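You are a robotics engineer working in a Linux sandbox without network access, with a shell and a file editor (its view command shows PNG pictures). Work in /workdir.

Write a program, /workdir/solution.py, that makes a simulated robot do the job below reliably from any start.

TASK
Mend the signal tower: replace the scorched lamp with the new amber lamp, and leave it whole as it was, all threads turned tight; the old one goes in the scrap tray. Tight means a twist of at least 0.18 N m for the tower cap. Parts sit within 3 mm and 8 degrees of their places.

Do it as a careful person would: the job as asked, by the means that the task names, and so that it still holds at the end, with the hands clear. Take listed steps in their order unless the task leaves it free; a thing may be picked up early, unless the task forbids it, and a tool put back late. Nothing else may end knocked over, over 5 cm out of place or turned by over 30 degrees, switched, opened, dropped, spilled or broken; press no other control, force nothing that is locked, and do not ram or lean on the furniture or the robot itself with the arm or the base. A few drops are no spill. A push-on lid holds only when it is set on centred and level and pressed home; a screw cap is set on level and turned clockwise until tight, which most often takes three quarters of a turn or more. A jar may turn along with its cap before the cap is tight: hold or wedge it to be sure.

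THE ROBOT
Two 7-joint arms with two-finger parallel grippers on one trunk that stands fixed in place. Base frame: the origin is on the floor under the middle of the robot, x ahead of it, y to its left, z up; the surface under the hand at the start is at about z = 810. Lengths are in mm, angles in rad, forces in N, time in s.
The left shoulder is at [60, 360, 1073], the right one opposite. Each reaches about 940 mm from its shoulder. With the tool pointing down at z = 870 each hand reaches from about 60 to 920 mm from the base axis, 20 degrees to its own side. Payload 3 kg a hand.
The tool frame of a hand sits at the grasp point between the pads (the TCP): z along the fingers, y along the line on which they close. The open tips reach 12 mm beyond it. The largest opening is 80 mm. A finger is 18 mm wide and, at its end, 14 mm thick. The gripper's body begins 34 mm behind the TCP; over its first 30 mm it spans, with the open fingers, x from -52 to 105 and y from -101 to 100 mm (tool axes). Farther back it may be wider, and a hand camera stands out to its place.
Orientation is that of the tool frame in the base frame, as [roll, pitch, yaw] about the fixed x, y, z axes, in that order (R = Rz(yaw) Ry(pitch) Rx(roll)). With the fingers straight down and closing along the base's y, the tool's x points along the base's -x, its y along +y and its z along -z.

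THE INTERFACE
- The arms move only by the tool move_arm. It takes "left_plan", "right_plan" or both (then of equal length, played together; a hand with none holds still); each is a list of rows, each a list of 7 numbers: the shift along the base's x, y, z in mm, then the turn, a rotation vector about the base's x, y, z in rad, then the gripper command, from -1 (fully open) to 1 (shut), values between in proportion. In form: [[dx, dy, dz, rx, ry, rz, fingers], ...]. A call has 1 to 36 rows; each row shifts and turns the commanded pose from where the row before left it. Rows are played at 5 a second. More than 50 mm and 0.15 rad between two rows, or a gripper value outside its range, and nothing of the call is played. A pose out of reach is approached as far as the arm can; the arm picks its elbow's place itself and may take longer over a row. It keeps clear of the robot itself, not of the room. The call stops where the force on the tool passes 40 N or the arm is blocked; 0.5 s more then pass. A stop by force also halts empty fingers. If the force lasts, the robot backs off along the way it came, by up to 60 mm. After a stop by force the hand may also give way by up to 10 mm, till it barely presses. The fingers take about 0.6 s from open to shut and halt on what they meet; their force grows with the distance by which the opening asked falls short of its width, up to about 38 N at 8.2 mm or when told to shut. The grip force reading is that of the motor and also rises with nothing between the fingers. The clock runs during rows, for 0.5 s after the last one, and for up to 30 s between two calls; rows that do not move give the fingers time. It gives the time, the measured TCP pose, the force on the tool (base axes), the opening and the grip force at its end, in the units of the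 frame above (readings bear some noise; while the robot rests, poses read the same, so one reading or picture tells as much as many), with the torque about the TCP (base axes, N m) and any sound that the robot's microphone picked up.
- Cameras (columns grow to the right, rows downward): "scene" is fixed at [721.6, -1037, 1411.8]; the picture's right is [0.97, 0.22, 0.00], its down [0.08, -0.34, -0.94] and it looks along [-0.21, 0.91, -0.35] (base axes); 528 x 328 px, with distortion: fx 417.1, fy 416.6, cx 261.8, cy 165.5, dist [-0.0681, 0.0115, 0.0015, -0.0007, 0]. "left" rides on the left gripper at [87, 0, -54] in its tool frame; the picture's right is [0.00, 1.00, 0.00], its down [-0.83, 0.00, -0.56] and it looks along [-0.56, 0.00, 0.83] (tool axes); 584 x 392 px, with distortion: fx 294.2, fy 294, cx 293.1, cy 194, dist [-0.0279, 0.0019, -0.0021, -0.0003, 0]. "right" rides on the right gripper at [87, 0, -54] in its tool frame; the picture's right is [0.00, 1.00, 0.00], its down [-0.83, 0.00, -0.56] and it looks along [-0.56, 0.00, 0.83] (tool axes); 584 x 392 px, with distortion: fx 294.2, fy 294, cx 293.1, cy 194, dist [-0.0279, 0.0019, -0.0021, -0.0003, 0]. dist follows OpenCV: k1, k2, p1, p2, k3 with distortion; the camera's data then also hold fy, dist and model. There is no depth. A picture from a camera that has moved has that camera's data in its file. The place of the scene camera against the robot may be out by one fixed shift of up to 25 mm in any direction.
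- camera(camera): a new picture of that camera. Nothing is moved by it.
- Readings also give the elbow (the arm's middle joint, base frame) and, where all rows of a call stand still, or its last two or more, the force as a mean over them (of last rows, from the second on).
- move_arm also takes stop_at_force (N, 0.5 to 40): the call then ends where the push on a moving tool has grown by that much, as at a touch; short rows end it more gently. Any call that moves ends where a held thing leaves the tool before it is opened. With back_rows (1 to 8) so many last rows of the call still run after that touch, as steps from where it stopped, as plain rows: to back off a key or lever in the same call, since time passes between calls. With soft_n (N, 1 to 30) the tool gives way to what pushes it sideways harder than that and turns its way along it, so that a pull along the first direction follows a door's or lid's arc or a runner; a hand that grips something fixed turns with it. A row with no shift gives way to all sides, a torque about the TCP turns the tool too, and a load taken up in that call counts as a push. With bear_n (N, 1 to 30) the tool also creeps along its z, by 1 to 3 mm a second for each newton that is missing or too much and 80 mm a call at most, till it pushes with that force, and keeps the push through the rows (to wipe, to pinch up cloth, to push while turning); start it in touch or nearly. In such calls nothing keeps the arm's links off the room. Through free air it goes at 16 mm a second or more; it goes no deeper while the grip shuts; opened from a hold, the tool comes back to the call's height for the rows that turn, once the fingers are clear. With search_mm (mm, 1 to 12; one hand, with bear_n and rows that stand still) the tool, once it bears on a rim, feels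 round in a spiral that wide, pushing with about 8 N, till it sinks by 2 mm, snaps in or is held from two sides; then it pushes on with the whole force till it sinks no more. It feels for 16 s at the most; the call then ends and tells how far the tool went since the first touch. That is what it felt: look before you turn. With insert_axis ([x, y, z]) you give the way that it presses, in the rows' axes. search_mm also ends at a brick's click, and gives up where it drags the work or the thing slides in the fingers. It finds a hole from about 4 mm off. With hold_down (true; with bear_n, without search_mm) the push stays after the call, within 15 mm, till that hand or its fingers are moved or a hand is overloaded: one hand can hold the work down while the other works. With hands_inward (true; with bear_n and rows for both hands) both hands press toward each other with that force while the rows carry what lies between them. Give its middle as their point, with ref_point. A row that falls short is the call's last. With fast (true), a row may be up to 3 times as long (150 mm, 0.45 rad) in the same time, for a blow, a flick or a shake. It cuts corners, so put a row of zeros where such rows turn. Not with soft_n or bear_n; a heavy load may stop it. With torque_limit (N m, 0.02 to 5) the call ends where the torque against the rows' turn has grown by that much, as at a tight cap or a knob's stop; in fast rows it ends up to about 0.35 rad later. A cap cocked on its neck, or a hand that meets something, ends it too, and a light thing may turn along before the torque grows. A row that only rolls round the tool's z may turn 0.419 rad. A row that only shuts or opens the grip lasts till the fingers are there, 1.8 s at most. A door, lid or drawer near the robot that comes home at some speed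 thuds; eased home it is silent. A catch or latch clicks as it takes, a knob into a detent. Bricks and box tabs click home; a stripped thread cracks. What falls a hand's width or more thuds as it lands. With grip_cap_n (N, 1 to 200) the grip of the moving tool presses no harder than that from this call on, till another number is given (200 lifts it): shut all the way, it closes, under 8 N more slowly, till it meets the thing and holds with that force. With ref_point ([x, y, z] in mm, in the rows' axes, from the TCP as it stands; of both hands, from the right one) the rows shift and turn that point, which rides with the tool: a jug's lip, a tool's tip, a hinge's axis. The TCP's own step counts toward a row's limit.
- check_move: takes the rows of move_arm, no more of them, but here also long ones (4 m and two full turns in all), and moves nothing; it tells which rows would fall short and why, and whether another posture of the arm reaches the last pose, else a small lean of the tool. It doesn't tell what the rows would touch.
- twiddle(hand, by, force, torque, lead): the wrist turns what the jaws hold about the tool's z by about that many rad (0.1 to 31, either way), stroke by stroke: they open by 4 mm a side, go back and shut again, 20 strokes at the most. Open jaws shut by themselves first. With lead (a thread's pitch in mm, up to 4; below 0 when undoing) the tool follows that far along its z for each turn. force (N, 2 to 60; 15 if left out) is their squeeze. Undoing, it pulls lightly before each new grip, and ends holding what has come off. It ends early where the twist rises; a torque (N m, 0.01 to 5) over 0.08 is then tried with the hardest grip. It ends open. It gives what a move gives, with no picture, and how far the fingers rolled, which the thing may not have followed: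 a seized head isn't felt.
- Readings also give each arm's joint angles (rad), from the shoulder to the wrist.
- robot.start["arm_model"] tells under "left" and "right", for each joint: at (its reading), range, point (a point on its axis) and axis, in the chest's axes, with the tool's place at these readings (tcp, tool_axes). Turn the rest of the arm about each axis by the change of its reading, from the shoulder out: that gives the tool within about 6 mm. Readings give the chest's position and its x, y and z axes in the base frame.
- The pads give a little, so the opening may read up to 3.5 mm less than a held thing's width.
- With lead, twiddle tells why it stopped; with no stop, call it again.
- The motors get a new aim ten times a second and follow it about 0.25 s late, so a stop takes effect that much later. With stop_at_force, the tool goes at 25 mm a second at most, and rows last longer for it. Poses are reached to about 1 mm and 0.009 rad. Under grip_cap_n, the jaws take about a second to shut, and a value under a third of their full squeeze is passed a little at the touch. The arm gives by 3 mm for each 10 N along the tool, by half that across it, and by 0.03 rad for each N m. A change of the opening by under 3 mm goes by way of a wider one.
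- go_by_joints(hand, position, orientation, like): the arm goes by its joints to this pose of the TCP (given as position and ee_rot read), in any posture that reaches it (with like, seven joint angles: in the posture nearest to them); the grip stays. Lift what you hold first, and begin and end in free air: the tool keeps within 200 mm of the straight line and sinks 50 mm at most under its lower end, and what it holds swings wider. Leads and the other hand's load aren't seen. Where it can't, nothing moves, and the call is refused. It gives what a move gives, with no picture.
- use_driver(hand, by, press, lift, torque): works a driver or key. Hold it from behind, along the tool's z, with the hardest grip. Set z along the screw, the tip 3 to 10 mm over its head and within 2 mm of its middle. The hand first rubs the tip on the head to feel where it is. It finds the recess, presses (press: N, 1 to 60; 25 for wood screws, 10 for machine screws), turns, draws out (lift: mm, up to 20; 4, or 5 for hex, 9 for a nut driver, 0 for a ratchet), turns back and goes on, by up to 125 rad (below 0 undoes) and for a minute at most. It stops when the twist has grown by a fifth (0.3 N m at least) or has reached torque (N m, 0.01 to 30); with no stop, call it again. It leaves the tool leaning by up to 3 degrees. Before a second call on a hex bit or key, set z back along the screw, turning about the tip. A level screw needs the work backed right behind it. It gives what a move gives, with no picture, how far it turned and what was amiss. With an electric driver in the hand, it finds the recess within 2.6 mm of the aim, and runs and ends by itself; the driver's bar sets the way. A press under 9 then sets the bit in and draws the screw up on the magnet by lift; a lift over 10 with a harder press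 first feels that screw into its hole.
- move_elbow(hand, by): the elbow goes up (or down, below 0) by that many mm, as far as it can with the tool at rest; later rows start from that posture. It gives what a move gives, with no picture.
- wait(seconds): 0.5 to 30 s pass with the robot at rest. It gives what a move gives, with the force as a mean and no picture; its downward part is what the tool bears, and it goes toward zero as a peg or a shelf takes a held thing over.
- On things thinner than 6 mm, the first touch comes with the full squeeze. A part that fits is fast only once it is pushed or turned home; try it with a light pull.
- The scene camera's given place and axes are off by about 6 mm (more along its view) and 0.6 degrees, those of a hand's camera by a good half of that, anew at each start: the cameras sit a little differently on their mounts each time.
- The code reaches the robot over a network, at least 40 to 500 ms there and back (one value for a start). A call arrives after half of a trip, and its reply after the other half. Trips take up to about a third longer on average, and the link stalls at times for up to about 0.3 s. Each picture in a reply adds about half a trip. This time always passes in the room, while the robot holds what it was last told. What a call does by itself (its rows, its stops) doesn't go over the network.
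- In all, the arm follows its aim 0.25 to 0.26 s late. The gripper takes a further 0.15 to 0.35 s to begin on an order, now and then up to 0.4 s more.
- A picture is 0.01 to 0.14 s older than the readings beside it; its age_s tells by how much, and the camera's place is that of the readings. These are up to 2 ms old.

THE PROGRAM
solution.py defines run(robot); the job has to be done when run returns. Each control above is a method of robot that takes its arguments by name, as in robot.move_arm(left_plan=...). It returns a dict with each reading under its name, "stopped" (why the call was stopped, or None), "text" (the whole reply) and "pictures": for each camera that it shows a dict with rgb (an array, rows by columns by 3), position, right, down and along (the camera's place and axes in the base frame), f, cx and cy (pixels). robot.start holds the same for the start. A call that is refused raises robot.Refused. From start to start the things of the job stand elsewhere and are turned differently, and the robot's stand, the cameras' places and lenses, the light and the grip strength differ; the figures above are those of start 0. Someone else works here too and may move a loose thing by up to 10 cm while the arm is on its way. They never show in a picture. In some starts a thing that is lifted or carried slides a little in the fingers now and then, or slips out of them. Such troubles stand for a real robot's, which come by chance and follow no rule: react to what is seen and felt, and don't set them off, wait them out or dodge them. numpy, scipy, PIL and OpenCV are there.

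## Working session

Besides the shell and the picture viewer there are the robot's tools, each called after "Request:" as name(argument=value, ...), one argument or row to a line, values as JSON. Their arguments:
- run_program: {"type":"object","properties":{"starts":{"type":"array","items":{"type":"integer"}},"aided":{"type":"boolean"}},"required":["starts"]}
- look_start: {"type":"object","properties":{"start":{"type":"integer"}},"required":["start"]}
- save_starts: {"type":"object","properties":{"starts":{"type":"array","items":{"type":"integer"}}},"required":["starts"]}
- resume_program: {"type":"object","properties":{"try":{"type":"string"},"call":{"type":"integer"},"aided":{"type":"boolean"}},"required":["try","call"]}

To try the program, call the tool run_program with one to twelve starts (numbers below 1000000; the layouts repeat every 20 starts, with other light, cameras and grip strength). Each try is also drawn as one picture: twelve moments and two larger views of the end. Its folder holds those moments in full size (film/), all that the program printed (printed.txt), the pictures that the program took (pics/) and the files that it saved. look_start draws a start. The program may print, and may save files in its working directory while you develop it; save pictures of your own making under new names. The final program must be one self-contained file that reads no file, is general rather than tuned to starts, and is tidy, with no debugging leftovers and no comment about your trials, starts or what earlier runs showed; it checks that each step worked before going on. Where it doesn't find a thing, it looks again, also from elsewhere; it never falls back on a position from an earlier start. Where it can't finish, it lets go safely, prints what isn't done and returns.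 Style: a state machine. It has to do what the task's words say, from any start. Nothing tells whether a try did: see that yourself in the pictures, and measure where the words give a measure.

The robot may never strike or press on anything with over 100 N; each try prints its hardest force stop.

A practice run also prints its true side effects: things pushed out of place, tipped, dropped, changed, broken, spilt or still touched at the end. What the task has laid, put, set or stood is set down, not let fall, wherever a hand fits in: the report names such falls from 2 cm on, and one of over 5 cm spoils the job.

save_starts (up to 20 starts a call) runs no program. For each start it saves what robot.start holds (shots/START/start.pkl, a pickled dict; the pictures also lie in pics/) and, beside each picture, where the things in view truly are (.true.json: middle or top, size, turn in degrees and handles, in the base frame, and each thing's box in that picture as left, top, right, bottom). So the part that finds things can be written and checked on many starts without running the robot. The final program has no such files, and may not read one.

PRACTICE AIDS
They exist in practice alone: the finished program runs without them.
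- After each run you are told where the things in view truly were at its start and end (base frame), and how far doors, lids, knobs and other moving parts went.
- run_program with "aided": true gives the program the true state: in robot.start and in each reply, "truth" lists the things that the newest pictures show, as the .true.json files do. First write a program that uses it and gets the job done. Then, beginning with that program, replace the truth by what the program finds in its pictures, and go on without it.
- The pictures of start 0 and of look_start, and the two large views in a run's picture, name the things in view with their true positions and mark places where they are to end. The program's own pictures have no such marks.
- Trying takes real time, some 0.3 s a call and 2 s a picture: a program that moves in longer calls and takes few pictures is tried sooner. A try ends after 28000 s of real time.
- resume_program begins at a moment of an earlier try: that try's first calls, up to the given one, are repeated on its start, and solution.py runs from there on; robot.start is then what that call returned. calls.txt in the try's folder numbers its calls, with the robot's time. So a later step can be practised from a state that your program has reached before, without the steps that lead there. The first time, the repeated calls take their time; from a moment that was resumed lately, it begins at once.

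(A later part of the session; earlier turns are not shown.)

Request:
run_program(
  starts=[120,121,125,126,127,128,129,130,132,134,138,139],
  aided=false,
)

```text
start 120: the program ran to its end; ended at 658 s after 295 calls; force stops 0; side effects: none; picture: runs/039_start120/film.png
truly, at the start (base frame, mm): blue lamp middle [580.0, 80.0, 916.0], turned -90.0 degrees; green lamp middle [580.0, 80.0, 954.0], turned -90.0 degrees; amber lamp middle [638.0, 248.0, 831.0], turned -41.0 degrees; red lamp middle [580.0, 80.0, 1030.0], turned -90.0 degrees; tower cap middle [580.0, 80.0, 1059.0], turned -90.0 degrees; scorched lamp middle [580.0, 80.0, 992.0], turned -90.0 degrees; scrap tray top [600.0, -150.0, 814.0], turned -93.0 degrees; near mouse wheel middle [800.0, 214.0, 1142.0], turned to 0.0 degrees (shut 0.0, open 360.0); near computer button middle [758.0, 208.0, 1048.0], slid to -0.0 (shut 0.0, open 2.0); near mouse middle [818.0, 237.0, 1137.0], turned -128.0 degrees; stabiliser button middle [789.0, 346.0, 879.0], slid to -0.0 (shut 0.0, open 2.0)
truly, at the end (base frame, mm): blue lamp middle [579.0, 80.0, 916.0], turned -92.0 degrees; green lamp middle [579.0, 80.0, 954.0], turned -92.0 degrees; amber lamp middle [579.0, 80.0, 992.0], turned -100.0 degrees; red lamp middle [578.0, 79.0, 1030.0], turned -73.0 degrees; tower cap middle [579.0, 80.0, 1059.0], turned 66.0 degrees; scorched lamp middle [592.0, -147.0, 835.0], turned -172.0 degrees; scrap tray top [600.0, -150.0, 814.0], turned -93.0 degrees
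truly, parts that move: near mouse wheel turns from 0 (shut) to 360 (open) degrees: 0 at the start, 0 to 0 on the way, 0 at the end; near computer button slides from 0 (shut) to 2 (open) mm: -0 at the start, -0 to -0 on the way, -0 at the end; stabiliser button slides from 0 (shut) to 2 (open) mm: -0 at the start, -0 to -0 on the way, -0 at the end; near monitor turns from 0 (shut) to 15 (open) degrees: -0 at the start, -0 to -0 on the way, -0 at the end
Mended, with the cap tight at 0.50 N m.

start 121: the program ran to its end; ended at 634 s after 277 calls; force stops 0; side effects: none; picture: runs/039_start121/film.png
truly, at the start (base frame, mm): blue lamp middle [730.0, 30.0, 916.0], turned -90.0 degrees; green lamp middle [730.0, 30.0, 954.0], turned -90.0 degrees; amber lamp middle [790.0, 134.0, 831.0], turned -175.0 degrees; red lamp middle [730.0, 30.0, 1030.0], turned -90.0 degrees; tower cap middle [730.0, 30.0, 1059.0], turned -90.0 degrees; scorched lamp middle [730.0, 30.0, 992.0], turned -90.0 degrees; scrap tray top [750.0, -200.0, 814.0], turned -93.0 degrees; near computer button middle [908.0, 158.0, 1048.0], slid to -0.0 (shut 0.0, open 2.0)
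truly, at the end (base frame, mm): blue lamp middle [729.0, 30.0, 916.0], turned -91.0 degrees; green lamp middle [729.0, 30.0, 954.0], turned -91.0 degrees; amber lamp middle [729.0, 29.0, 992.0], turned 142.0 degrees; red lamp middle [730.0, 30.0, 1030.0], turned -42.0 degrees; tower cap middle [729.0, 30.0, 1059.0], turned -96.0 degrees; scorched lamp middle [740.0, -202.0, 835.0], turned -150.0 degrees; scrap tray top [750.0, -200.0, 814.0], turned -93.0 degrees
truly, parts that move: near computer button slides from 0 (shut) to 2 (open) mm: -0 at the start, -0 to -0 on the way, -0 at the end; stabiliser button slides from 0 (shut) to 2 (open) mm: -0 at the start, -0 to -0 on the way, -0 at the end; near monitor turns from 0 (shut) to 15 (open) degrees: -0 at the start, -0 to -0 on the way, -0 at the end
Mended, with the cap tight at 0.35 N m.

start 125: the program ran to its end; ended at 683 s after 303 calls; force stops 0; side effects: none; picture: runs/039_start125/film.png
truly, at the start (base frame, mm): blue lamp middle [630.0, 80.0, 916.0], turned -90.0 degrees; green lamp middle [630.0, 80.0, 954.0], turned -90.0 degrees; amber lamp middle [724.0, 109.0, 831.0], turned -74.0 degrees; red lamp middle [630.0, 80.0, 1030.0], turned -90.0 degrees; tower cap middle [630.0, 80.0, 1059.0], turned -90.0 degrees; scorched lamp middle [630.0, 80.0, 992.0], turned -90.0 degrees; scrap tray top [650.0, -150.0, 814.0], turned -93.0 degrees; near mouse wheel middle [850.0, 214.0, 1142.0], turned to 0.0 degrees (shut 0.0, open 360.0); near mouse middle [868.0, 237.0, 1137.0], turned -128.0 degrees; near computer button middle [808.0, 208.0, 1048.0], slid to -0.0 (shut 0.0, open 2.0)
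truly, at the end (base frame, mm): blue lamp middle [630.0, 80.0, 916.0], turned -91.0 degrees; green lamp middle [630.0, 80.0, 954.0], turned -91.0 degrees; amber lamp middle [630.0, 80.0, 992.0], turned 2.0 degrees; red lamp middle [630.0, 80.0, 1030.0], turned -141.0 degrees; tower cap middle [630.0, 80.0, 1059.0], turned 115.0 degrees; scorched lamp middle [641.0, -151.0, 835.0], turned 18.0 degrees; scrap tray top [650.0, -150.0, 814.0], turned -93.0 degrees
truly, parts that move: near mouse wheel turns from 0 (shut) to 360 (open) degrees: 0 at the start, 0 to 0 on the way, 0 at the end; near computer button slides from 0 (shut) to 2 (open) mm: -0 at the start, -0 to -0 on the way, -0 at the end; stabiliser button slides from 0 (shut) to 2 (open) mm: -0 at the start, -0 to -0 on the way, -0 at the end; near monitor turns from 0 (shut) to 15 (open) degrees: -0 at the start, -0 to -0 on the way, -0 at the end
Mended, with the cap tight at 0.34 N m.

start 126: the program did not end by itself; ended at 317 s after 136 calls; force stops 0; side effects: st worn is still touched; picture: runs/039_start126/film.png
truly, at the start (base frame, mm): blue lamp middle [730.0, 30.0, 916.0], turned -90.0 degrees; green lamp middle [730.0, 30.0, 954.0], turned -90.0 degrees; amber lamp middle [807.0, 89.0, 831.0], turned 66.0 degrees; red lamp middle [730.0, 30.0, 1030.0], turned -90.0 degrees; tower cap middle [730.0, 30.0, 1059.0], turned -90.0 degrees; scorched lamp middle [730.0, 30.0, 992.0], turned -90.0 degrees; scrap tray top [750.0, -200.0, 814.0], turned -93.0 degrees
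truly, at the end (base frame, mm): blue lamp middle [730.0, 30.0, 917.0], turned -91.0 degrees; green lamp middle [731.0, 30.0, 955.0], turned -91.0 degrees; amber lamp middle [807.0, 89.0, 831.0], turned 66.0 degrees; red lamp middle [608.0, -72.0, 831.0], turned -32.0 degrees; tower cap middle [642.0, 167.0, 822.0], turned 50.0 degrees; scorched lamp middle [741.0, -203.0, 894.0], turned -152.0 degrees; scrap tray top [750.0, -200.0, 814.0], turned -93.0 degrees; scrap tray middle [750.0, -200.0, 825.0], turned -93.0 degrees; signal tower base middle [730.0, 30.0, 937.0], turned -91.0 degrees; keyboard middle [980.0, -160.0, 823.0], turned -88.0 degrees; microfibre cloth middle [653.0, -491.0, 829.0]; mains plug middle [930.0, -480.0, 858.0], turned -90.0 degrees; near computer button middle [908.0, 158.0, 1048.0], slid to -0.0 (shut 0.0, open 2.0); near monitor button middle [1180.0, -234.0, 934.0], slid to -0.0 (shut 0.0, open 2.0)
truly, parts that move: near computer button slides from 0 (shut) to 2 (open) mm: -0 at the start, -0 to -0 on the way, -0 at the end; near mouse wheel turns from 0 (shut) to 360 (open) degrees: 0 at the start, 0 to 0 on the way, 0 at the end; stabiliser button slides from 0 (shut) to 2 (open) mm: -0 at the start, -0 to -0 on the way, -0 at the end; near monitor button slides from 0 (shut) to 2 (open) mm: -0 at the start, -0 to -0 on the way, -0 at the end

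start 127: the program ran to its end; ended at 789 s after 317 calls; force stops 0; side effects: none; picture: runs/039_start127/film.png
truly, at the start (base frame, mm): blue lamp middle [630.0, 80.0, 916.0], turned -90.0 degrees; green lamp middle [630.0, 80.0, 954.0], turned -90.0 degrees; amber lamp middle [541.0, 262.0, 831.0], turned 45.0 degrees; red lamp middle [630.0, 80.0, 1030.0], turned -90.0 degrees; tower cap middle [630.0, 80.0, 1059.0], turned -90.0 degrees; scorched lamp middle [630.0, 80.0, 992.0], turned -90.0 degrees; scrap tray top [650.0, -150.0, 814.0], turned -93.0 degrees; near computer button middle [808.0, 208.0, 1048.0], slid to -0.0 (shut 0.0, open 2.0); near mouse middle [868.0, 237.0, 1137.0], turned -128.0 degrees; scrap tray middle [650.0, -150.0, 825.0], turned -93.0 degrees
truly, at the end (base frame, mm): blue lamp middle [630.0, 80.0, 916.0], turned -89.0 degrees; green lamp middle [630.0, 80.0, 954.0], turned -89.0 degrees; amber lamp middle [631.0, 80.0, 992.0], turned 96.0 degrees; red lamp middle [631.0, 80.0, 1030.0], turned -76.0 degrees; tower cap middle [630.0, 80.0, 1059.0], turned 49.0 degrees; scorched lamp middle [641.0, -152.0, 835.0], turned 19.0 degrees; scrap tray top [650.0, -150.0, 814.0], turned -93.0 degrees
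truly, parts that move: near computer button slides from 0 (shut) to 2 (open) mm: -0 at the start, -0 to -0 on the way, -0 at the end; stabiliser button slides from 0 (shut) to 2 (open) mm: -0 at the start, -0 to -0 on the way, -0 at the end; near monitor button slides from 0 (shut) to 2 (open) mm: -0 at the start, -0 to -0 on the way, -0 at the end; near monitor turns from 0 (shut) to 15 (open) degrees: -0 at the start, -0 to -0 on the way, -0 at the end
Mended, with the cap tight at 0.32 N m.

start 128: the program ran to its end; ended at 814 s after 312 calls; force stops 0; side effects: none; picture: runs/039_start128/film.png
truly, at the start (base frame, mm): blue lamp middle [630.0, -20.0, 916.0], turned -90.0 degrees; green lamp middle [630.0, -20.0, 954.0], turned -90.0 degrees; amber lamp middle [661.0, 159.0, 831.0], turned 48.0 degrees; red lamp middle [630.0, -20.0, 1030.0], turned -90.0 degrees; tower cap middle [630.0, -20.0, 1059.0], turned -90.0 degrees; scorched lamp middle [630.0, -20.0, 992.0], turned -90.0 degrees; scrap tray top [650.0, -250.0, 814.0], turned -93.0 degrees; near mouse wheel middle [850.0, 114.0, 1142.0], turned to 0.0 degrees (shut 0.0, open 360.0); near computer button middle [808.0, 108.0, 1048.0], slid to -0.0 (shut 0.0, open 2.0); near mouse middle [868.0, 137.0, 1137.0], turned -128.0 degrees
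truly, at the end (base frame, mm): blue lamp middle [630.0, -20.0, 916.0], turned -89.0 degrees; green lamp middle [630.0, -20.0, 954.0], turned -89.0 degrees; amber lamp middle [630.0, -20.0, 992.0], turned -2.0 degrees; red lamp middle [630.0, -20.0, 1030.0], turned -91.0 degrees; tower cap middle [630.0, -20.0, 1059.0], turned 60.0 degrees; scorched lamp middle [640.0, -252.0, 835.0], turned 10.0 degrees; scrap tray top [650.0, -250.0, 814.0], turned -93.0 degrees
truly, parts that move: near mouse wheel turns from 0 (shut) to 360 (open) degrees: 0 at the start, 0 to 0 on the way, 0 at the end; near computer button slides from 0 (shut) to 2 (open) mm: -0 at the start, -0 to -0 on the way, -0 at the end; stabiliser button slides from 0 (shut) to 2 (open) mm: -0 at the start, -0 to -0 on the way, -0 at the end; near monitor turns from 0 (shut) to 15 (open) degrees: -0 at the start, -0 to -0 on the way, -0 at the end
TAKE: the cap didn't come up with the hand
TAKE: the cap didn't come up with the hand
Mended, with the cap tight at 0.31 N m.

start 129: the program ran to its end; ended at 677 s after 278 calls; force stops 0; side effects: none; picture: runs/039_start129/film.png
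truly, at the start (base frame, mm): blue lamp middle [630.0, -20.0, 916.0], turned -90.0 degrees; green lamp middle [630.0, -20.0, 954.0], turned -90.0 degrees; amber lamp middle [679.0, 155.0, 831.0], turned -125.0 degrees; red lamp middle [630.0, -20.0, 1030.0], turned -90.0 degrees; tower cap middle [630.0, -20.0, 1059.0], turned -90.0 degrees; scorched lamp middle [630.0, -20.0, 992.0], turned -90.0 degrees; scrap tray top [650.0, -250.0, 814.0], turned -93.0 degrees; near mouse wheel middle [850.0, 114.0, 1142.0], turned to 0.0 degrees (shut 0.0, open 360.0); near mouse middle [868.0, 137.0, 1137.0], turned -128.0 degrees; near computer button middle [808.0, 108.0, 1048.0], slid to -0.0 (shut 0.0, open 2.0)
truly, at the end (base frame, mm): blue lamp middle [629.0, -20.0, 916.0], turned -89.0 degrees; green lamp middle [629.0, -20.0, 954.0], turned -89.0 degrees; amber lamp middle [629.0, -21.0, 992.0], turned -174.0 degrees; red lamp middle [629.0, -21.0, 1030.0], turned -79.0 degrees; tower cap middle [629.0, -21.0, 1059.0], turned 7.0 degrees; scorched lamp middle [641.0, -252.0, 835.0], turned 11.0 degrees; scrap tray top [650.0, -250.0, 814.0], turned -93.0 degrees
truly, parts that move: near mouse wheel turns from 0 (shut) to 360 (open) degrees: 0 at the start, 0 to 0 on the way, 0 at the end; near computer button slides from 0 (shut) to 2 (open) mm: -0 at the start, -0 to -0 on the way, -0 at the end; stabiliser button slides from 0 (shut) to 2 (open) mm: -0 at the start, -0 to -0 on the way, -0 at the end
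Mended, with the cap tight at 0.35 N m.

start 130: the program ran to its end; ended at 651 s after 281 calls; force stops 0; side effects: none; picture: runs/039_start130/film.png
truly, at the start (base frame, mm): blue lamp middle [630.0, -70.0, 916.0], turned -90.0 degrees; green lamp middle [630.0, -70.0, 954.0], turned -90.0 degrees; amber lamp middle [569.0, 139.0, 831.0], turned -132.0 degrees; red lamp middle [630.0, -70.0, 1030.0], turned -90.0 degrees; tower cap middle [630.0, -70.0, 1059.0], turned -90.0 degrees; scorched lamp middle [630.0, -70.0, 992.0], turned -90.0 degrees; scrap tray top [650.0, -300.0, 814.0], turned -93.0 degrees; near mouse wheel middle [850.0, 64.0, 1142.0], turned to 0.0 degrees (shut 0.0, open 360.0); near mouse middle [868.0, 87.0, 1137.0], turned -128.0 degrees; near computer button middle [808.0, 58.0, 1048.0], slid to -0.0 (shut 0.0, open 2.0)
truly, at the end (base frame, mm): blue lamp middle [629.0, -70.0, 916.0], turned -88.0 degrees; green lamp middle [629.0, -70.0, 954.0], turned -88.0 degrees; amber lamp middle [629.0, -70.0, 992.0], turned -161.0 degrees; red lamp middle [629.0, -70.0, 1030.0], turned -87.0 degrees; tower cap middle [629.0, -70.0, 1059.0], turned 77.0 degrees; scorched lamp middle [651.0, -302.0, 835.0], turned -41.0 degrees; scrap tray top [650.0, -300.0, 814.0], turned -93.0 degrees
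truly, parts that move: near mouse wheel turns from 0 (shut) to 360 (open) degrees: 0 at the start, 0 to 0 on the way, 0 at the end; near computer button slides from 0 (shut) to 2 (open) mm: -0 at the start, -0 to -0 on the way, -0 at the end; stabiliser button slides from 0 (shut) to 2 (open) mm: -0 at the start, -0 to -0 on the way, -0 at the end; near monitor turns from 0 (shut) to 15 (open) degrees: -0 at the start, -0 to -0 on the way, -0 at the end
Mended, with the cap tight at 0.32 N m.

start 132: the program ran to its end; ended at 711 s after 276 calls; force stops 0; side effects: none; picture: runs/039_start132/film.png
truly, at the start (base frame, mm): blue lamp middle [680.0, 30.0, 916.0], turned -90.0 degrees; green lamp middle [680.0, 30.0, 954.0], turned -90.0 degrees; amber lamp middle [746.0, -41.0, 831.0], turned -139.0 degrees; red lamp middle [680.0, 30.0, 1030.0], turned -90.0 degrees; tower cap middle [680.0, 30.0, 1059.0], turned -90.0 degrees; scorched lamp middle [680.0, 30.0, 992.0], turned -90.0 degrees; scrap tray top [700.0, -200.0, 814.0], turned -93.0 degrees; near mouse wheel middle [900.0, 164.0, 1142.0], turned to 0.0 degrees (shut 0.0, open 360.0); near computer button middle [858.0, 158.0, 1048.0], slid to -0.0 (shut 0.0, open 2.0); near mouse middle [918.0, 187.0, 1137.0], turned -128.0 degrees
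truly, at the end (base frame, mm): blue lamp middle [678.0, 30.0, 916.0], turned -87.0 degrees; green lamp middle [678.0, 30.0, 954.0], turned -87.0 degrees; amber lamp middle [678.0, 29.0, 992.0], turned -129.0 degrees; red lamp middle [678.0, 29.0, 1030.0], turned -116.0 degrees; tower cap middle [678.0, 30.0, 1059.0], turned 112.0 degrees; scorched lamp middle [690.0, -200.0, 835.0], turned 24.0 degrees; scrap tray top [700.0, -200.0, 814.0], turned -93.0 degrees
truly, parts that move: near mouse wheel turns from 0 (shut) to 360 (open) degrees: 0 at the start, 0 to 0 on the way, 0 at the end; near computer button slides from 0 (shut) to 2 (open) mm: -0 at the start, -0 to -0 on the way, -0 at the end; stabiliser button slides from 0 (shut) to 2 (open) mm: -0 at the start, -0 to -0 on the way, -0 at the end; near monitor turns from 0 (shut) to 15 (open) degrees: -0 at the start, -0 to -0 on the way, -0 at the end
Mended, with the cap tight at 0.31 N m.

start 134: the program ran to its end; ended at 684 s after 287 calls; force stops 0; side effects: none; picture: runs/039_start134/film.png
truly, at the start (base frame, mm): blue lamp middle [580.0, 130.0, 916.0], turned -90.0 degrees; green lamp middle [580.0, 130.0, 954.0], turned -90.0 degrees; amber lamp middle [530.0, 46.0, 831.0], turned 17.0 degrees; red lamp middle [580.0, 130.0, 1030.0], turned -90.0 degrees; tower cap middle [580.0, 130.0, 1059.0], turned -90.0 degrees; scorched lamp middle [580.0, 130.0, 992.0], turned -90.0 degrees; scrap tray top [600.0, -100.0, 814.0], turned -93.0 degrees; near mouse wheel middle [800.0, 264.0, 1142.0], turned to 0.0 degrees (shut 0.0, open 360.0); near mouse middle [818.0, 287.0, 1137.0], turned -128.0 degrees; near computer button middle [758.0, 258.0, 1048.0],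 slid to -0.0 (shut 0.0, open 2.0)
truly, at the end (base frame, mm): blue lamp middle [578.0, 130.0, 916.0], turned -92.0 degrees; green lamp middle [578.0, 130.0, 954.0], turned -92.0 degrees; amber lamp middle [578.0, 130.0, 992.0], turned 57.0 degrees; red lamp middle [577.0, 131.0, 1030.0], turned -84.0 degrees; tower cap middle [578.0, 131.0, 1059.0], turned 68.0 degrees; scorched lamp middle [590.0, -99.0, 835.0], turned 172.0 degrees; scrap tray top [600.0, -100.0, 814.0], turned -93.0 degrees
truly, parts that move: near mouse wheel turns from 0 (shut) to 360 (open) degrees: 0 at the start, 0 to 0 on the way, 0 at the end; near computer button slides from 0 (shut) to 2 (open) mm: -0 at the start, -0 to -0 on the way, -0 at the end; stabiliser button slides from 0 (shut) to 2 (open) mm: -0 at the start, -0 to -0 on the way, -0 at the end; near monitor turns from 0 (shut) to 15 (open) degrees: -0 at the start, -0 to -0 on the way, -0 at the end
Mended, with the cap tight at 0.33 N m.

start 138: the program ran to its end; ended at 669 s after 273 calls; force stops 0; side effects: none; picture: runs/039_start138/film.png
truly, at the start (base frame, mm): blue lamp middle [630.0, -20.0, 916.0], turned -90.0 degrees; green lamp middle [630.0, -20.0, 954.0], turned -90.0 degrees; amber lamp middle [523.0, 92.0, 831.0], turned -129.0 degrees; red lamp middle [630.0, -20.0, 1030.0], turned -90.0 degrees; tower cap middle [630.0, -20.0, 1059.0], turned -90.0 degrees; scorched lamp middle [630.0, -20.0, 992.0], turned -90.0 degrees; scrap tray top [650.0, -250.0, 814.0], turned -93.0 degrees; near mouse wheel middle [850.0, 114.0, 1142.0], turned to 0.0 degrees (shut 0.0, open 360.0); near computer button middle [808.0, 108.0, 1048.0], slid to -0.0 (shut 0.0, open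 2.0); near mouse middle [868.0, 137.0, 1137.0], turned -128.0 degrees; scrap tray middle [650.0, -250.0, 825.0], turned -93.0 degrees; stabiliser button middle [839.0, 246.0, 879.0], slid to -0.0 (shut 0.0, open 2.0); microfibre cloth middle [553.0, -541.0, 829.0]; signal tower base middle [630.0, -20.0, 937.0], turned -90.0 degrees
truly, at the end (base frame, mm): blue lamp middle [630.0, -20.0, 916.0], turned -92.0 degrees; green lamp middle [630.0, -21.0, 954.0], turned -92.0 degrees; amber lamp middle [630.0, -21.0, 992.0], turned -122.0 degrees; red lamp middle [630.0, -21.0, 1030.0], turned -92.0 degrees; tower cap middle [630.0, -20.0, 1059.0], turned 64.0 degrees; scorched lamp middle [641.0, -251.0, 835.0], turned 10.0 degrees; scrap tray top [650.0, -250.0, 814.0], turned -93.0 degrees
truly, parts that move: near mouse wheel turns from 0 (shut) to 360 (open) degrees: 0 at the start, 0 to 0 on the way, 0 at the end; near computer button slides from 0 (shut) to 2 (open) mm: -0 at the start, -0 to -0 on the way, -0 at the end; stabiliser button slides from 0 (shut) to 2 (open) mm: -0 at the start, -0 to -0 on the way, -0 at the end
Mended, with the cap tight at 0.42 N m.

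start 139: the program ran to its end; ended at 643 s after 280 calls; force stops 0; side effects: none; picture: runs/039_start139/film.png
truly, at the start (base frame, mm): blue lamp middle [680.0, -70.0, 916.0], turned -90.0 degrees; green lamp middle [680.0, -70.0, 954.0], turned -90.0 degrees; amber lamp middle [709.0, 50.0, 831.0], turned 38.0 degrees; red lamp middle [680.0, -70.0, 1030.0], turned -90.0 degrees; tower cap middle [680.0, -70.0, 1059.0], turned -90.0 degrees; scorched lamp middle [680.0, -70.0, 992.0], turned -90.0 degrees; scrap tray top [700.0, -300.0, 814.0], turned -93.0 degrees; near computer button middle [858.0, 58.0, 1048.0], slid to -0.0 (shut 0.0, open 2.0); near mouse middle [918.0, 87.0, 1137.0], turned -128.0 degrees
truly, at the end (base frame, mm): blue lamp middle [680.0, -70.0, 916.0], turned -87.0 degrees; green lamp middle [680.0, -70.0, 954.0], turned -87.0 degrees; amber lamp middle [680.0, -71.0, 992.0], turned 21.0 degrees; red lamp middle [680.0, -71.0, 1030.0], turned -81.0 degrees; tower cap middle [679.0, -71.0, 1059.0], turned 87.0 degrees; scorched lamp middle [701.0, -304.0, 835.0], turned -140.0 degrees; scrap tray top [700.0, -300.0, 814.0], turned -93.0 degrees
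truly, parts that move: near computer button slides from 0 (shut) to 2 (open) mm: -0 at the start, -0 to -0 on the way, -0 at the end; stabiliser button slides from 0 (shut) to 2 (open) mm: -0 at the start, -0 to -0 on the way, -0 at the end; near monitor button slides from 0 (shut) to 2 (open) mm: -0 at the start, -0 to -0 on the way, -0 at the end; near mouse wheel turns from 0 (shut) to 360 (open) degrees: 0 at the start, 0 to 0 on the way, 0 at the end
Mended, with the cap tight at 0.34 N m.
```

```bash
cd /workdir; md5sum solution.py; ls runs | tail -15; ls runs/039_start126; cat runs/039_start126/printed.txt; tail -15 runs/039_start126/calls.txt | cut -c1-250
```

```text
30c66878ccde451aa1c4e682fdbef176  solution.py
036_start101
037_start101
038_start101
039_start120
039_start121
039_start125
039_start126
039_start127
039_start128
039_start129
039_start130
039_start132
039_start134
039_start138
039_start139
calls.txt
film
film.png
pics
printed.txt
solution.py
122 285.9 s go_by_joints
123 287.1 s wait
124 287.3 s camera
125 289.8 s move_arm
126 295.5 s move_arm
127 296.4 s move_arm
128 298.5 s move_arm
129 304.3 s move_arm
130 306.9 s go_by_joints
131 308.2 s go_by_joints
132 309.4 s wait
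133 309.6 s camera
134 315.5 s go_by_joints
135 316.7 s wait
136 316.9 s camera
```

```bash
cd /workdir; wc -l src/*.py; cat src/30_find.py
```

```text
   35 src/00_head.py
  131 src/10_geom.py
  226 src/20_vision.py
  314 src/30_find.py
  127 src/40_room.py
  161 src/50_body.py
  207 src/60_plan.py
  633 src/70_job.py
  183 src/90_dev.py
 2017 total


# ---------------------------------------------------------------- finding things

MOUNT_ERROR = np.array([3.0, 3.0, 4.0, 0.005, 0.005, 0.005])
CELL = 4.0
GRID = np.stack(np.meshgrid(np.arange(100, 1100, CELL), np.arange(-800, 800, CELL), indexing="ij"), -1)
LEVEL_AXES = turn(np.radians(np.arange(0, 360, 7.5))[:, None] * UP)[:, :, 0]


def overhead(view, image, z):
    """An image redrawn on the grid at the level z, and the cells that it shows."""
    pixels, shown = view.see(np.dstack([GRID, np.full(GRID.shape[:2], z)]))
    return view.read(image, pixels), shown


def from_place(place):
    """Distance of each cell from a place."""
    return np.linalg.norm(GRID - place[:2], axis=-1)


def at_cells(values, xy):
    """Values of the grid at these places."""
    cells = np.moveaxis((xy - GRID[0, 0]) / CELL, -1, 0)
    return ndimage.map_coordinates(values, cells, order=1, mode="nearest")


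def peaks(score, least, count, apart=30):
    """Cells of the highest local maxima."""
    score, found = score.copy(), []
    while len(found) < count and score.max() > least:
        cell = np.unravel_index(score.argmax(), score.shape)
        found.append(cell)
        score[from_place(GRID[cell]) < apart] = least
    return found


def best_nearby(view, shape, feet, axes, reach, step):
    """Of the poses on level grids round the given ones, the one that the picture bears out best."""
    offsets = np.arange(-reach, reach + step / 2, step)
    shifts = np.stack(np.meshgrid(offsets, offsets, [0.0]), -1).reshape(-1, 1, 3)
    feet, axes = (a.reshape(-1, 3) for a in np.broadcast_arrays(feet + shifts, axes))
    best = edge_support(view, shape, feet, axes)[0].argmax()
    return feet[best], axes[best]


def fit_standing(view, shape, foot, spread):
    """Foot of an upright thing near the given one, and the share of its edges found."""
    shift, share = fit_edges(view, shape, lambda x: (foot + x, UP), spread)
    return foot + shift, share


def wall_points(foot, axis, eye):
    """Points on the side of a lamp that faces the eye."""
    toward = unit(np.cross(axis, np.cross(eye - foot, axis)))
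    angle, z = (a.reshape(-1, 1) for a in np.meshgrid(np.linspace(-1, 1, 13), np.linspace(11, 32, 6)))
    return foot + z * axis + RADIUS * (np.cos(angle) * toward + np.sin(angle) * np.cross(axis, toward))


def read_lamp(views, foot):
    """Colour of the lamp that stands here (None if there is none) and the share of its side that is burnt dark."""
    shares, dark = {colour: [] for colour in HUES}, []
    for view in views:
        pixels, shown = view.see(wall_points(foot, UP, view.eye))
        pixels = pixels[shown]
        if len(pixels) > 30:
            for colour in HUES:
                shares[colour].append(view.read(view.coloured(colour), pixels).mean())
            value = view.read(view.hsv[..., 2], pixels)
            dark.append((value < 0.5 * np.percentile(value, 80)).mean())
    if not dark:
        return None, 0.0
    colour = max(shares, key=lambda name: np.mean(shares[name]))
    return colour if np.mean(shares[colour]) > 0.3 else None, np.mean(dark)


def find_tower(views):
    """Foot of the stack of lamps: where a column of strong colours stands in all the views."""
    score = 0
    for view in views:
        mask = view.coloured()
        for z in NOMINAL_DESK + STACK_FOOT + np.linspace(12, LAMP_COUNT * LAMP_BODY - 12, 8):
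            coloured, shown = overhead(view, mask, z)
            score = score + shown * (coloured - 0.4)
    for cell in peaks(ndimage.gaussian_filter(score, 2.5), 2.5, 4):
        foot, shape = np.append(GRID[cell], NOMINAL_DESK + STACK_FOOT), stack_shape(LAMP_COUNT, True)
        for view in views:
            near = fit_standing(view, shape, best_nearby(view, shape, foot, UP, 24, 3)[0], [5, 5, 1])
            colours = {read_lamp([view], near[0] + level * LAMP_BODY * UP)[0] for level in range(LAMP_COUNT)}
            if near[1] > 0.5 and len(colours - {None}) >= LAMP_COUNT - 1:
                return near[0]
    return None


def calibrate(views, mounts, foot):
    """Foot of the whole tower, or None. The cameras' mounts are corrected (in place) so that the views agree on it."""
    shape, height, seen = stack_shape(LAMP_COUNT, True), 3 * LAMP_BODY, []
    for view in views:
        near = best_nearby(view, shape, foot, UP, 18, 2)[0]

        def place(x):
            axis = unit([x[3], x[4], 1])
            return near + x[:3] + height * (UP - axis), axis

        x, share = fit_edges(view, shape, place, [5, 5, 5, 0.01, 0.01], (9, 6, 4, 2.5, 2))
        if share > 0.65:
            seen.append((view, (near + x[:3] + height * UP - view.eye) @ view.axes, place(x)[1] @ view.axes))
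    if len(seen) < len(views) - 1:
        return None

    def misses(x):
        for mount, values in zip(mounts, x[3:].reshape(-1, 6)):
            mount[:] = values
        out = [mount / MOUNT_ERROR for mount in mounts]
        for view, point, axis in seen:
            out += [(view.eye + view.axes @ point - height * UP - x[:3]) / 0.8, (view.axes @ axis - UP) / 0.004]
        return np.concatenate(out)

    x = least_squares(misses, np.concatenate([foot, *mounts]), x_scale="jac").x
    return x[:3] if np.abs(misses(x)).max() < 6 else None


def bare_desk(views, tower, desk, least):
    """Cells that at least so many views show as the plain surface under the tower, or as its shaded fringe."""
    votes = np.zeros(GRID.shape[:2], int)
    round_tower = np.abs(from_place(tower) - FOOT_RADIUS - 45) < 35
    for view in views:
        tone, shown = overhead(view, np.log(view.grey + 10), desk)
        shown &= overhead(view, view.coloured(), desk)[0] == 0
        slope = ndimage.gaussian_gradient_magnitude(tone, 0.8)
        plain = shown & (slope < 0.05)
        if (plain & round_tower).sum() > 300:
            tone = tone - np.median(tone[plain & round_tower])
            labels, count = ndimage.label(ndimage.binary_opening(plain & (tone > -0.72) & (tone < 0.5), iterations=2))
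            surface = (np.bincount(labels[plain & round_tower], minlength=count + 1) > 40)[labels] & (labels > 0)
            fringe = shown & (slope < 0.11) & (tone > -0.95) & (tone < 0.7)
            votes += ndimage.binary_dilation(surface, iterations=6, mask=fringe)
    return votes >= least


def low_clutter(views, desk):
    """Wide patches whose pattern is the same in the views from all sides when they are redrawn at a low level."""
    def local(values):
        return ndimage.gaussian_filter(values, 3.0)

    best = np.zeros(GRID.shape[:2])
    for z in desk + np.arange(0, LOW_HEIGHT - 10, 3.0):
        patterns = []
        for view in views:
            tone, shown = overhead(view, cv2.GaussianBlur(np.log(view.grey + 10), (0, 0), 1.0), z)
            detail = (tone - ndimage.gaussian_filter(tone, 1.5)) * shown
            patterns.append((view.eye, detail / np.sqrt(local(detail ** 2) + 0.015 ** 2), shown))
        likeness, pairs = 0, 0
        for (eye_a, a, shown_a), (eye_b, b, shown_b) in combinations(patterns, 2):
            if np.linalg.norm(eye_a - eye_b) > 70:
                likeness, pairs = likeness + local(a * b), pairs + local(1.0 * (shown_a & shown_b))
        best = np.maximum(best, likeness / (pairs + 0.5))
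    return ndimage.binary_opening(best > 0.45, np.ones((3, 3)), iterations=8)


def light_patches(view, z, inner, outer):
    """Places that are lighter at the inner radius than at the outer, nearly all round."""
    tone, shown = overhead(view, np.log(view.vivid + 15), z)
    steps = []
    for angle in np.radians(np.arange(0, 360, 22.5)):
        near, far = (np.round(r / CELL * np.array([np.cos(angle), np.sin(angle)])).astype(int) for r in (inner, outer))
        steps.append((np.roll(tone, near, (0, 1)) - np.roll(tone, far, (0, 1))) * np.roll(shown, far, (0, 1)))
    score = np.sort(np.minimum(steps, 0.4), 0)[:8].mean(0)
    return [GRID[cell] for cell in peaks(score * shown, 0.03, 4)]


def fit_tray(view, foot, axis):
    """Foot and long axis of the tray near the given ones, or None if it isn't there."""
    def place(x):
        return foot + [x[0], x[1], 0], turn(x[2] * UP) @ axis

    found = place(fit_edges(view, Tray, place, [10, 10, 0.2])[0])
    support, shown = edge_support(view, Tray, *found)
    return found if support[0] > 0.85 and shown[0] > 55 else None


def find_tray(view, desk):
    """Foot and long axis of the tray, or None."""
    for xy in light_patches(view, desk + TRAY_HEIGHT / 2, 36, 100):
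        found = fit_tray(view, *best_nearby(view, Tray, np.append(xy, desk), LEVEL_AXES[:24], 16, 4))
        if found:
            return found
    return None


@dataclass(eq=False)
class Part:
    """A lamp or the cap (which has no colour). Its foot is None while its place is unknown or a hand holds it."""

    name: str
    colour: str = None
    foot: np.ndarray = None
    axis: np.ndarray = None

    @property
    def height(self):
        return LAMP_BODY + SPIGOT_HEIGHT if self.colour else CAP_HEIGHT

    @property
    def waist(self):
        """Height at which it is gripped when it stands."""
        return 27.0 if self.colour else 16.0

    def shape(self, at_rest=True):
        return LAMP if self.colour else CAP_OUTLINE if at_rest else CAP

    @property
    def middle(self):
        return self.foot + self.height / 2 * self.axis

    @property
    def lies(self):
        return abs(self.axis[2]) < 0.5

    def rise(self, axis):
        """Height of its middle above what it rests on."""
        steep = np.minimum(np.abs(axis[..., 2:]), 1)
        return steep * self.height / 2 + np.sqrt(1 - steep * steep) * RADIUS

    def foot_over(self, place, axis):
        """Its foot when it rests on a place with its axis so."""
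        return place + self.rise(axis) * UP - self.height / 2 * axis

    def balls(self, foot, axis):
        return np.append(foot + self.height / 2 * axis, np.hypot(RADIUS, self.height / 2))[None]

    def has_colour_at(self, view, foot, axis):
        """Whether the picture has this part's colour (for the cap: none) where it would be in this pose."""
        body = foot + circles(axis, [0.8 * RADIUS]) + np.array([0.3, 0.5, 0.7])[:, None, None] * self.height * axis
        if not self.colour:
            return view.read(view.coloured(), view.project(body)).mean() < 0.1
        from_below = unit(view.eye - foot) @ axis < -0.9
        return from_below or view.read(view.coloured(self.colour) | view.glare, view.project(body)).mean() > 0.12

    def shows_other_end(self, view, foot, axis):
        """Whether the picture has the part the other way round: a lamp's top is bright, and the cap's is plain."""
        top_shows = (view.eye - foot) @ axis > self.height / 2
        centre = foot + top_shows * min(self.height, LAMP_BODY) * axis
        pixels, shown = view.see(centre + circles(axis, np.arange(20, -1, -2)))
        if abs(unit(view.eye - centre) @ axis) < 0.3 or not shown.all():
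            return False
        if self.colour:
            return top_shows != (view.read(view.coloured(self.colour) | view.glare, pixels[0]).mean() > 0.35)
        tones = np.log(view.read(view.grey, pixels) + 1)
        return top_shows != (np.median(np.abs(tones[2:] - tones[:-2]).max(0)) < 0.12)


def fit_part(view, part, foot, axis):
    """Pose of a part at rest near the given one, and how well the picture bears it out."""
    def fit(foot, axis):
        def place(x):
            swung = turn(x[2] * UP) @ axis
            return foot + [x[0], x[1], 0] + part.height / 2 * (axis - swung), swung

        pose = place(fit_edges(view, part.shape(), place, [5, 5, 0.2])[0])
        return *pose, edge_support(view, part.shape(), *pose)[0][0] * part.has_colour_at(view, *pose)

    foot, axis, support = fit(foot, axis)
    return fit(foot + part.height * axis, -axis) if part.shows_other_end(view, foot, axis) else (foot, axis, support)


def find_part(view, part, floor, where):
    """Foot and axis of a part that rests on one of the cells `where`, if any; `floor` is the level of each cell."""
    def round_about(values, reach):
        return ndimage.gaussian_filter(values * shown, reach / CELL)

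    image = 1.0 * view.coloured(part.colour) if part.colour else view.bluish / 80 * (1 - view.coloured())
    tone, shown = overhead(view, image, floor + part.height / 2)
    score = round_about(tone - round_about(tone, 45) / (round_about(1.0, 45) + 1e-6), 15)
    for cell in peaks(score * where, 0.12, 3):
        place = np.append(GRID[cell], floor[cell])
        for axes, step in ((UP, 1.5), (LEVEL_AXES[::2], 3), (-UP, 1.5)):
            near = best_nearby(view, part.shape(), part.foot_over(place, axes), axes, 18, step)
            *pose, support = fit_part(view, part, *near)
            if support > 0.75 and view.shows_whole(part.shape(), *pose):
                return pose
    return None, None


def fit_stack(view, stack, foot, reach):
    """Foot of a stack of these parts within reach of the given one, and the share of its edges found."""
    lamps = sum(bool(part.colour) for part in stack)
    shape = stack_shape(lamps, lamps < len(stack))
    foot, share = fit_standing(view, shape, best_nearby(view, shape, foot, UP, reach, 4)[0], [5, 5, 0])
    return foot, share * stack[-1].has_colour_at(view, foot + (len(stack) - 1) * LAMP_BODY * UP, UP)


def cap_gap(view, foot):
    """How far the cap stands above its seat on the stack with this foot, and the share of its rim found."""
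    foot = fit_standing(view, stack_shape(LAMP_COUNT, True, False), foot, [5, 5, 0])[0]
    seat = foot + LAMP_COUNT * LAMP_BODY * UP
    found, share = fit_standing(view, Round(CAP_TOP, []), seat, [0, 0, 3])
    return found[2] - seat[2], share


def fit_held(view, part, tool, foot, axis):
    """Foot in the tool frame of a part that may have slid between the pads, and the share of its edges found."""
    position, orientation = tool

    def place(slide):
        return position + (foot + slide) @ orientation.T, orientation @ axis + 0 * slide

    offsets = np.arange(-24, 24.1, 1.0)
    slides = np.stack(np.meshgrid(offsets, [-1, 0, 1], offsets), -1).reshape(-1, 3)
    slides = slides[np.linalg.norm(foot + part.height / 2 * axis + slides, axis=1) < part.height / 2 + 10]
    support = edge_support(view, part.shape(False), *place(slides), 2.5)[0]
    slide = slides[(support - 0.03 * np.minimum(np.linalg.norm(slides, axis=1), 7)).argmax()]
    step, share = fit_edges(view, part.shape(False), lambda step: place(slide + step), [1, 0.3, 1], (5, 3, 2))
    return (foot + slide + step) * [1, 0, 1], share
```

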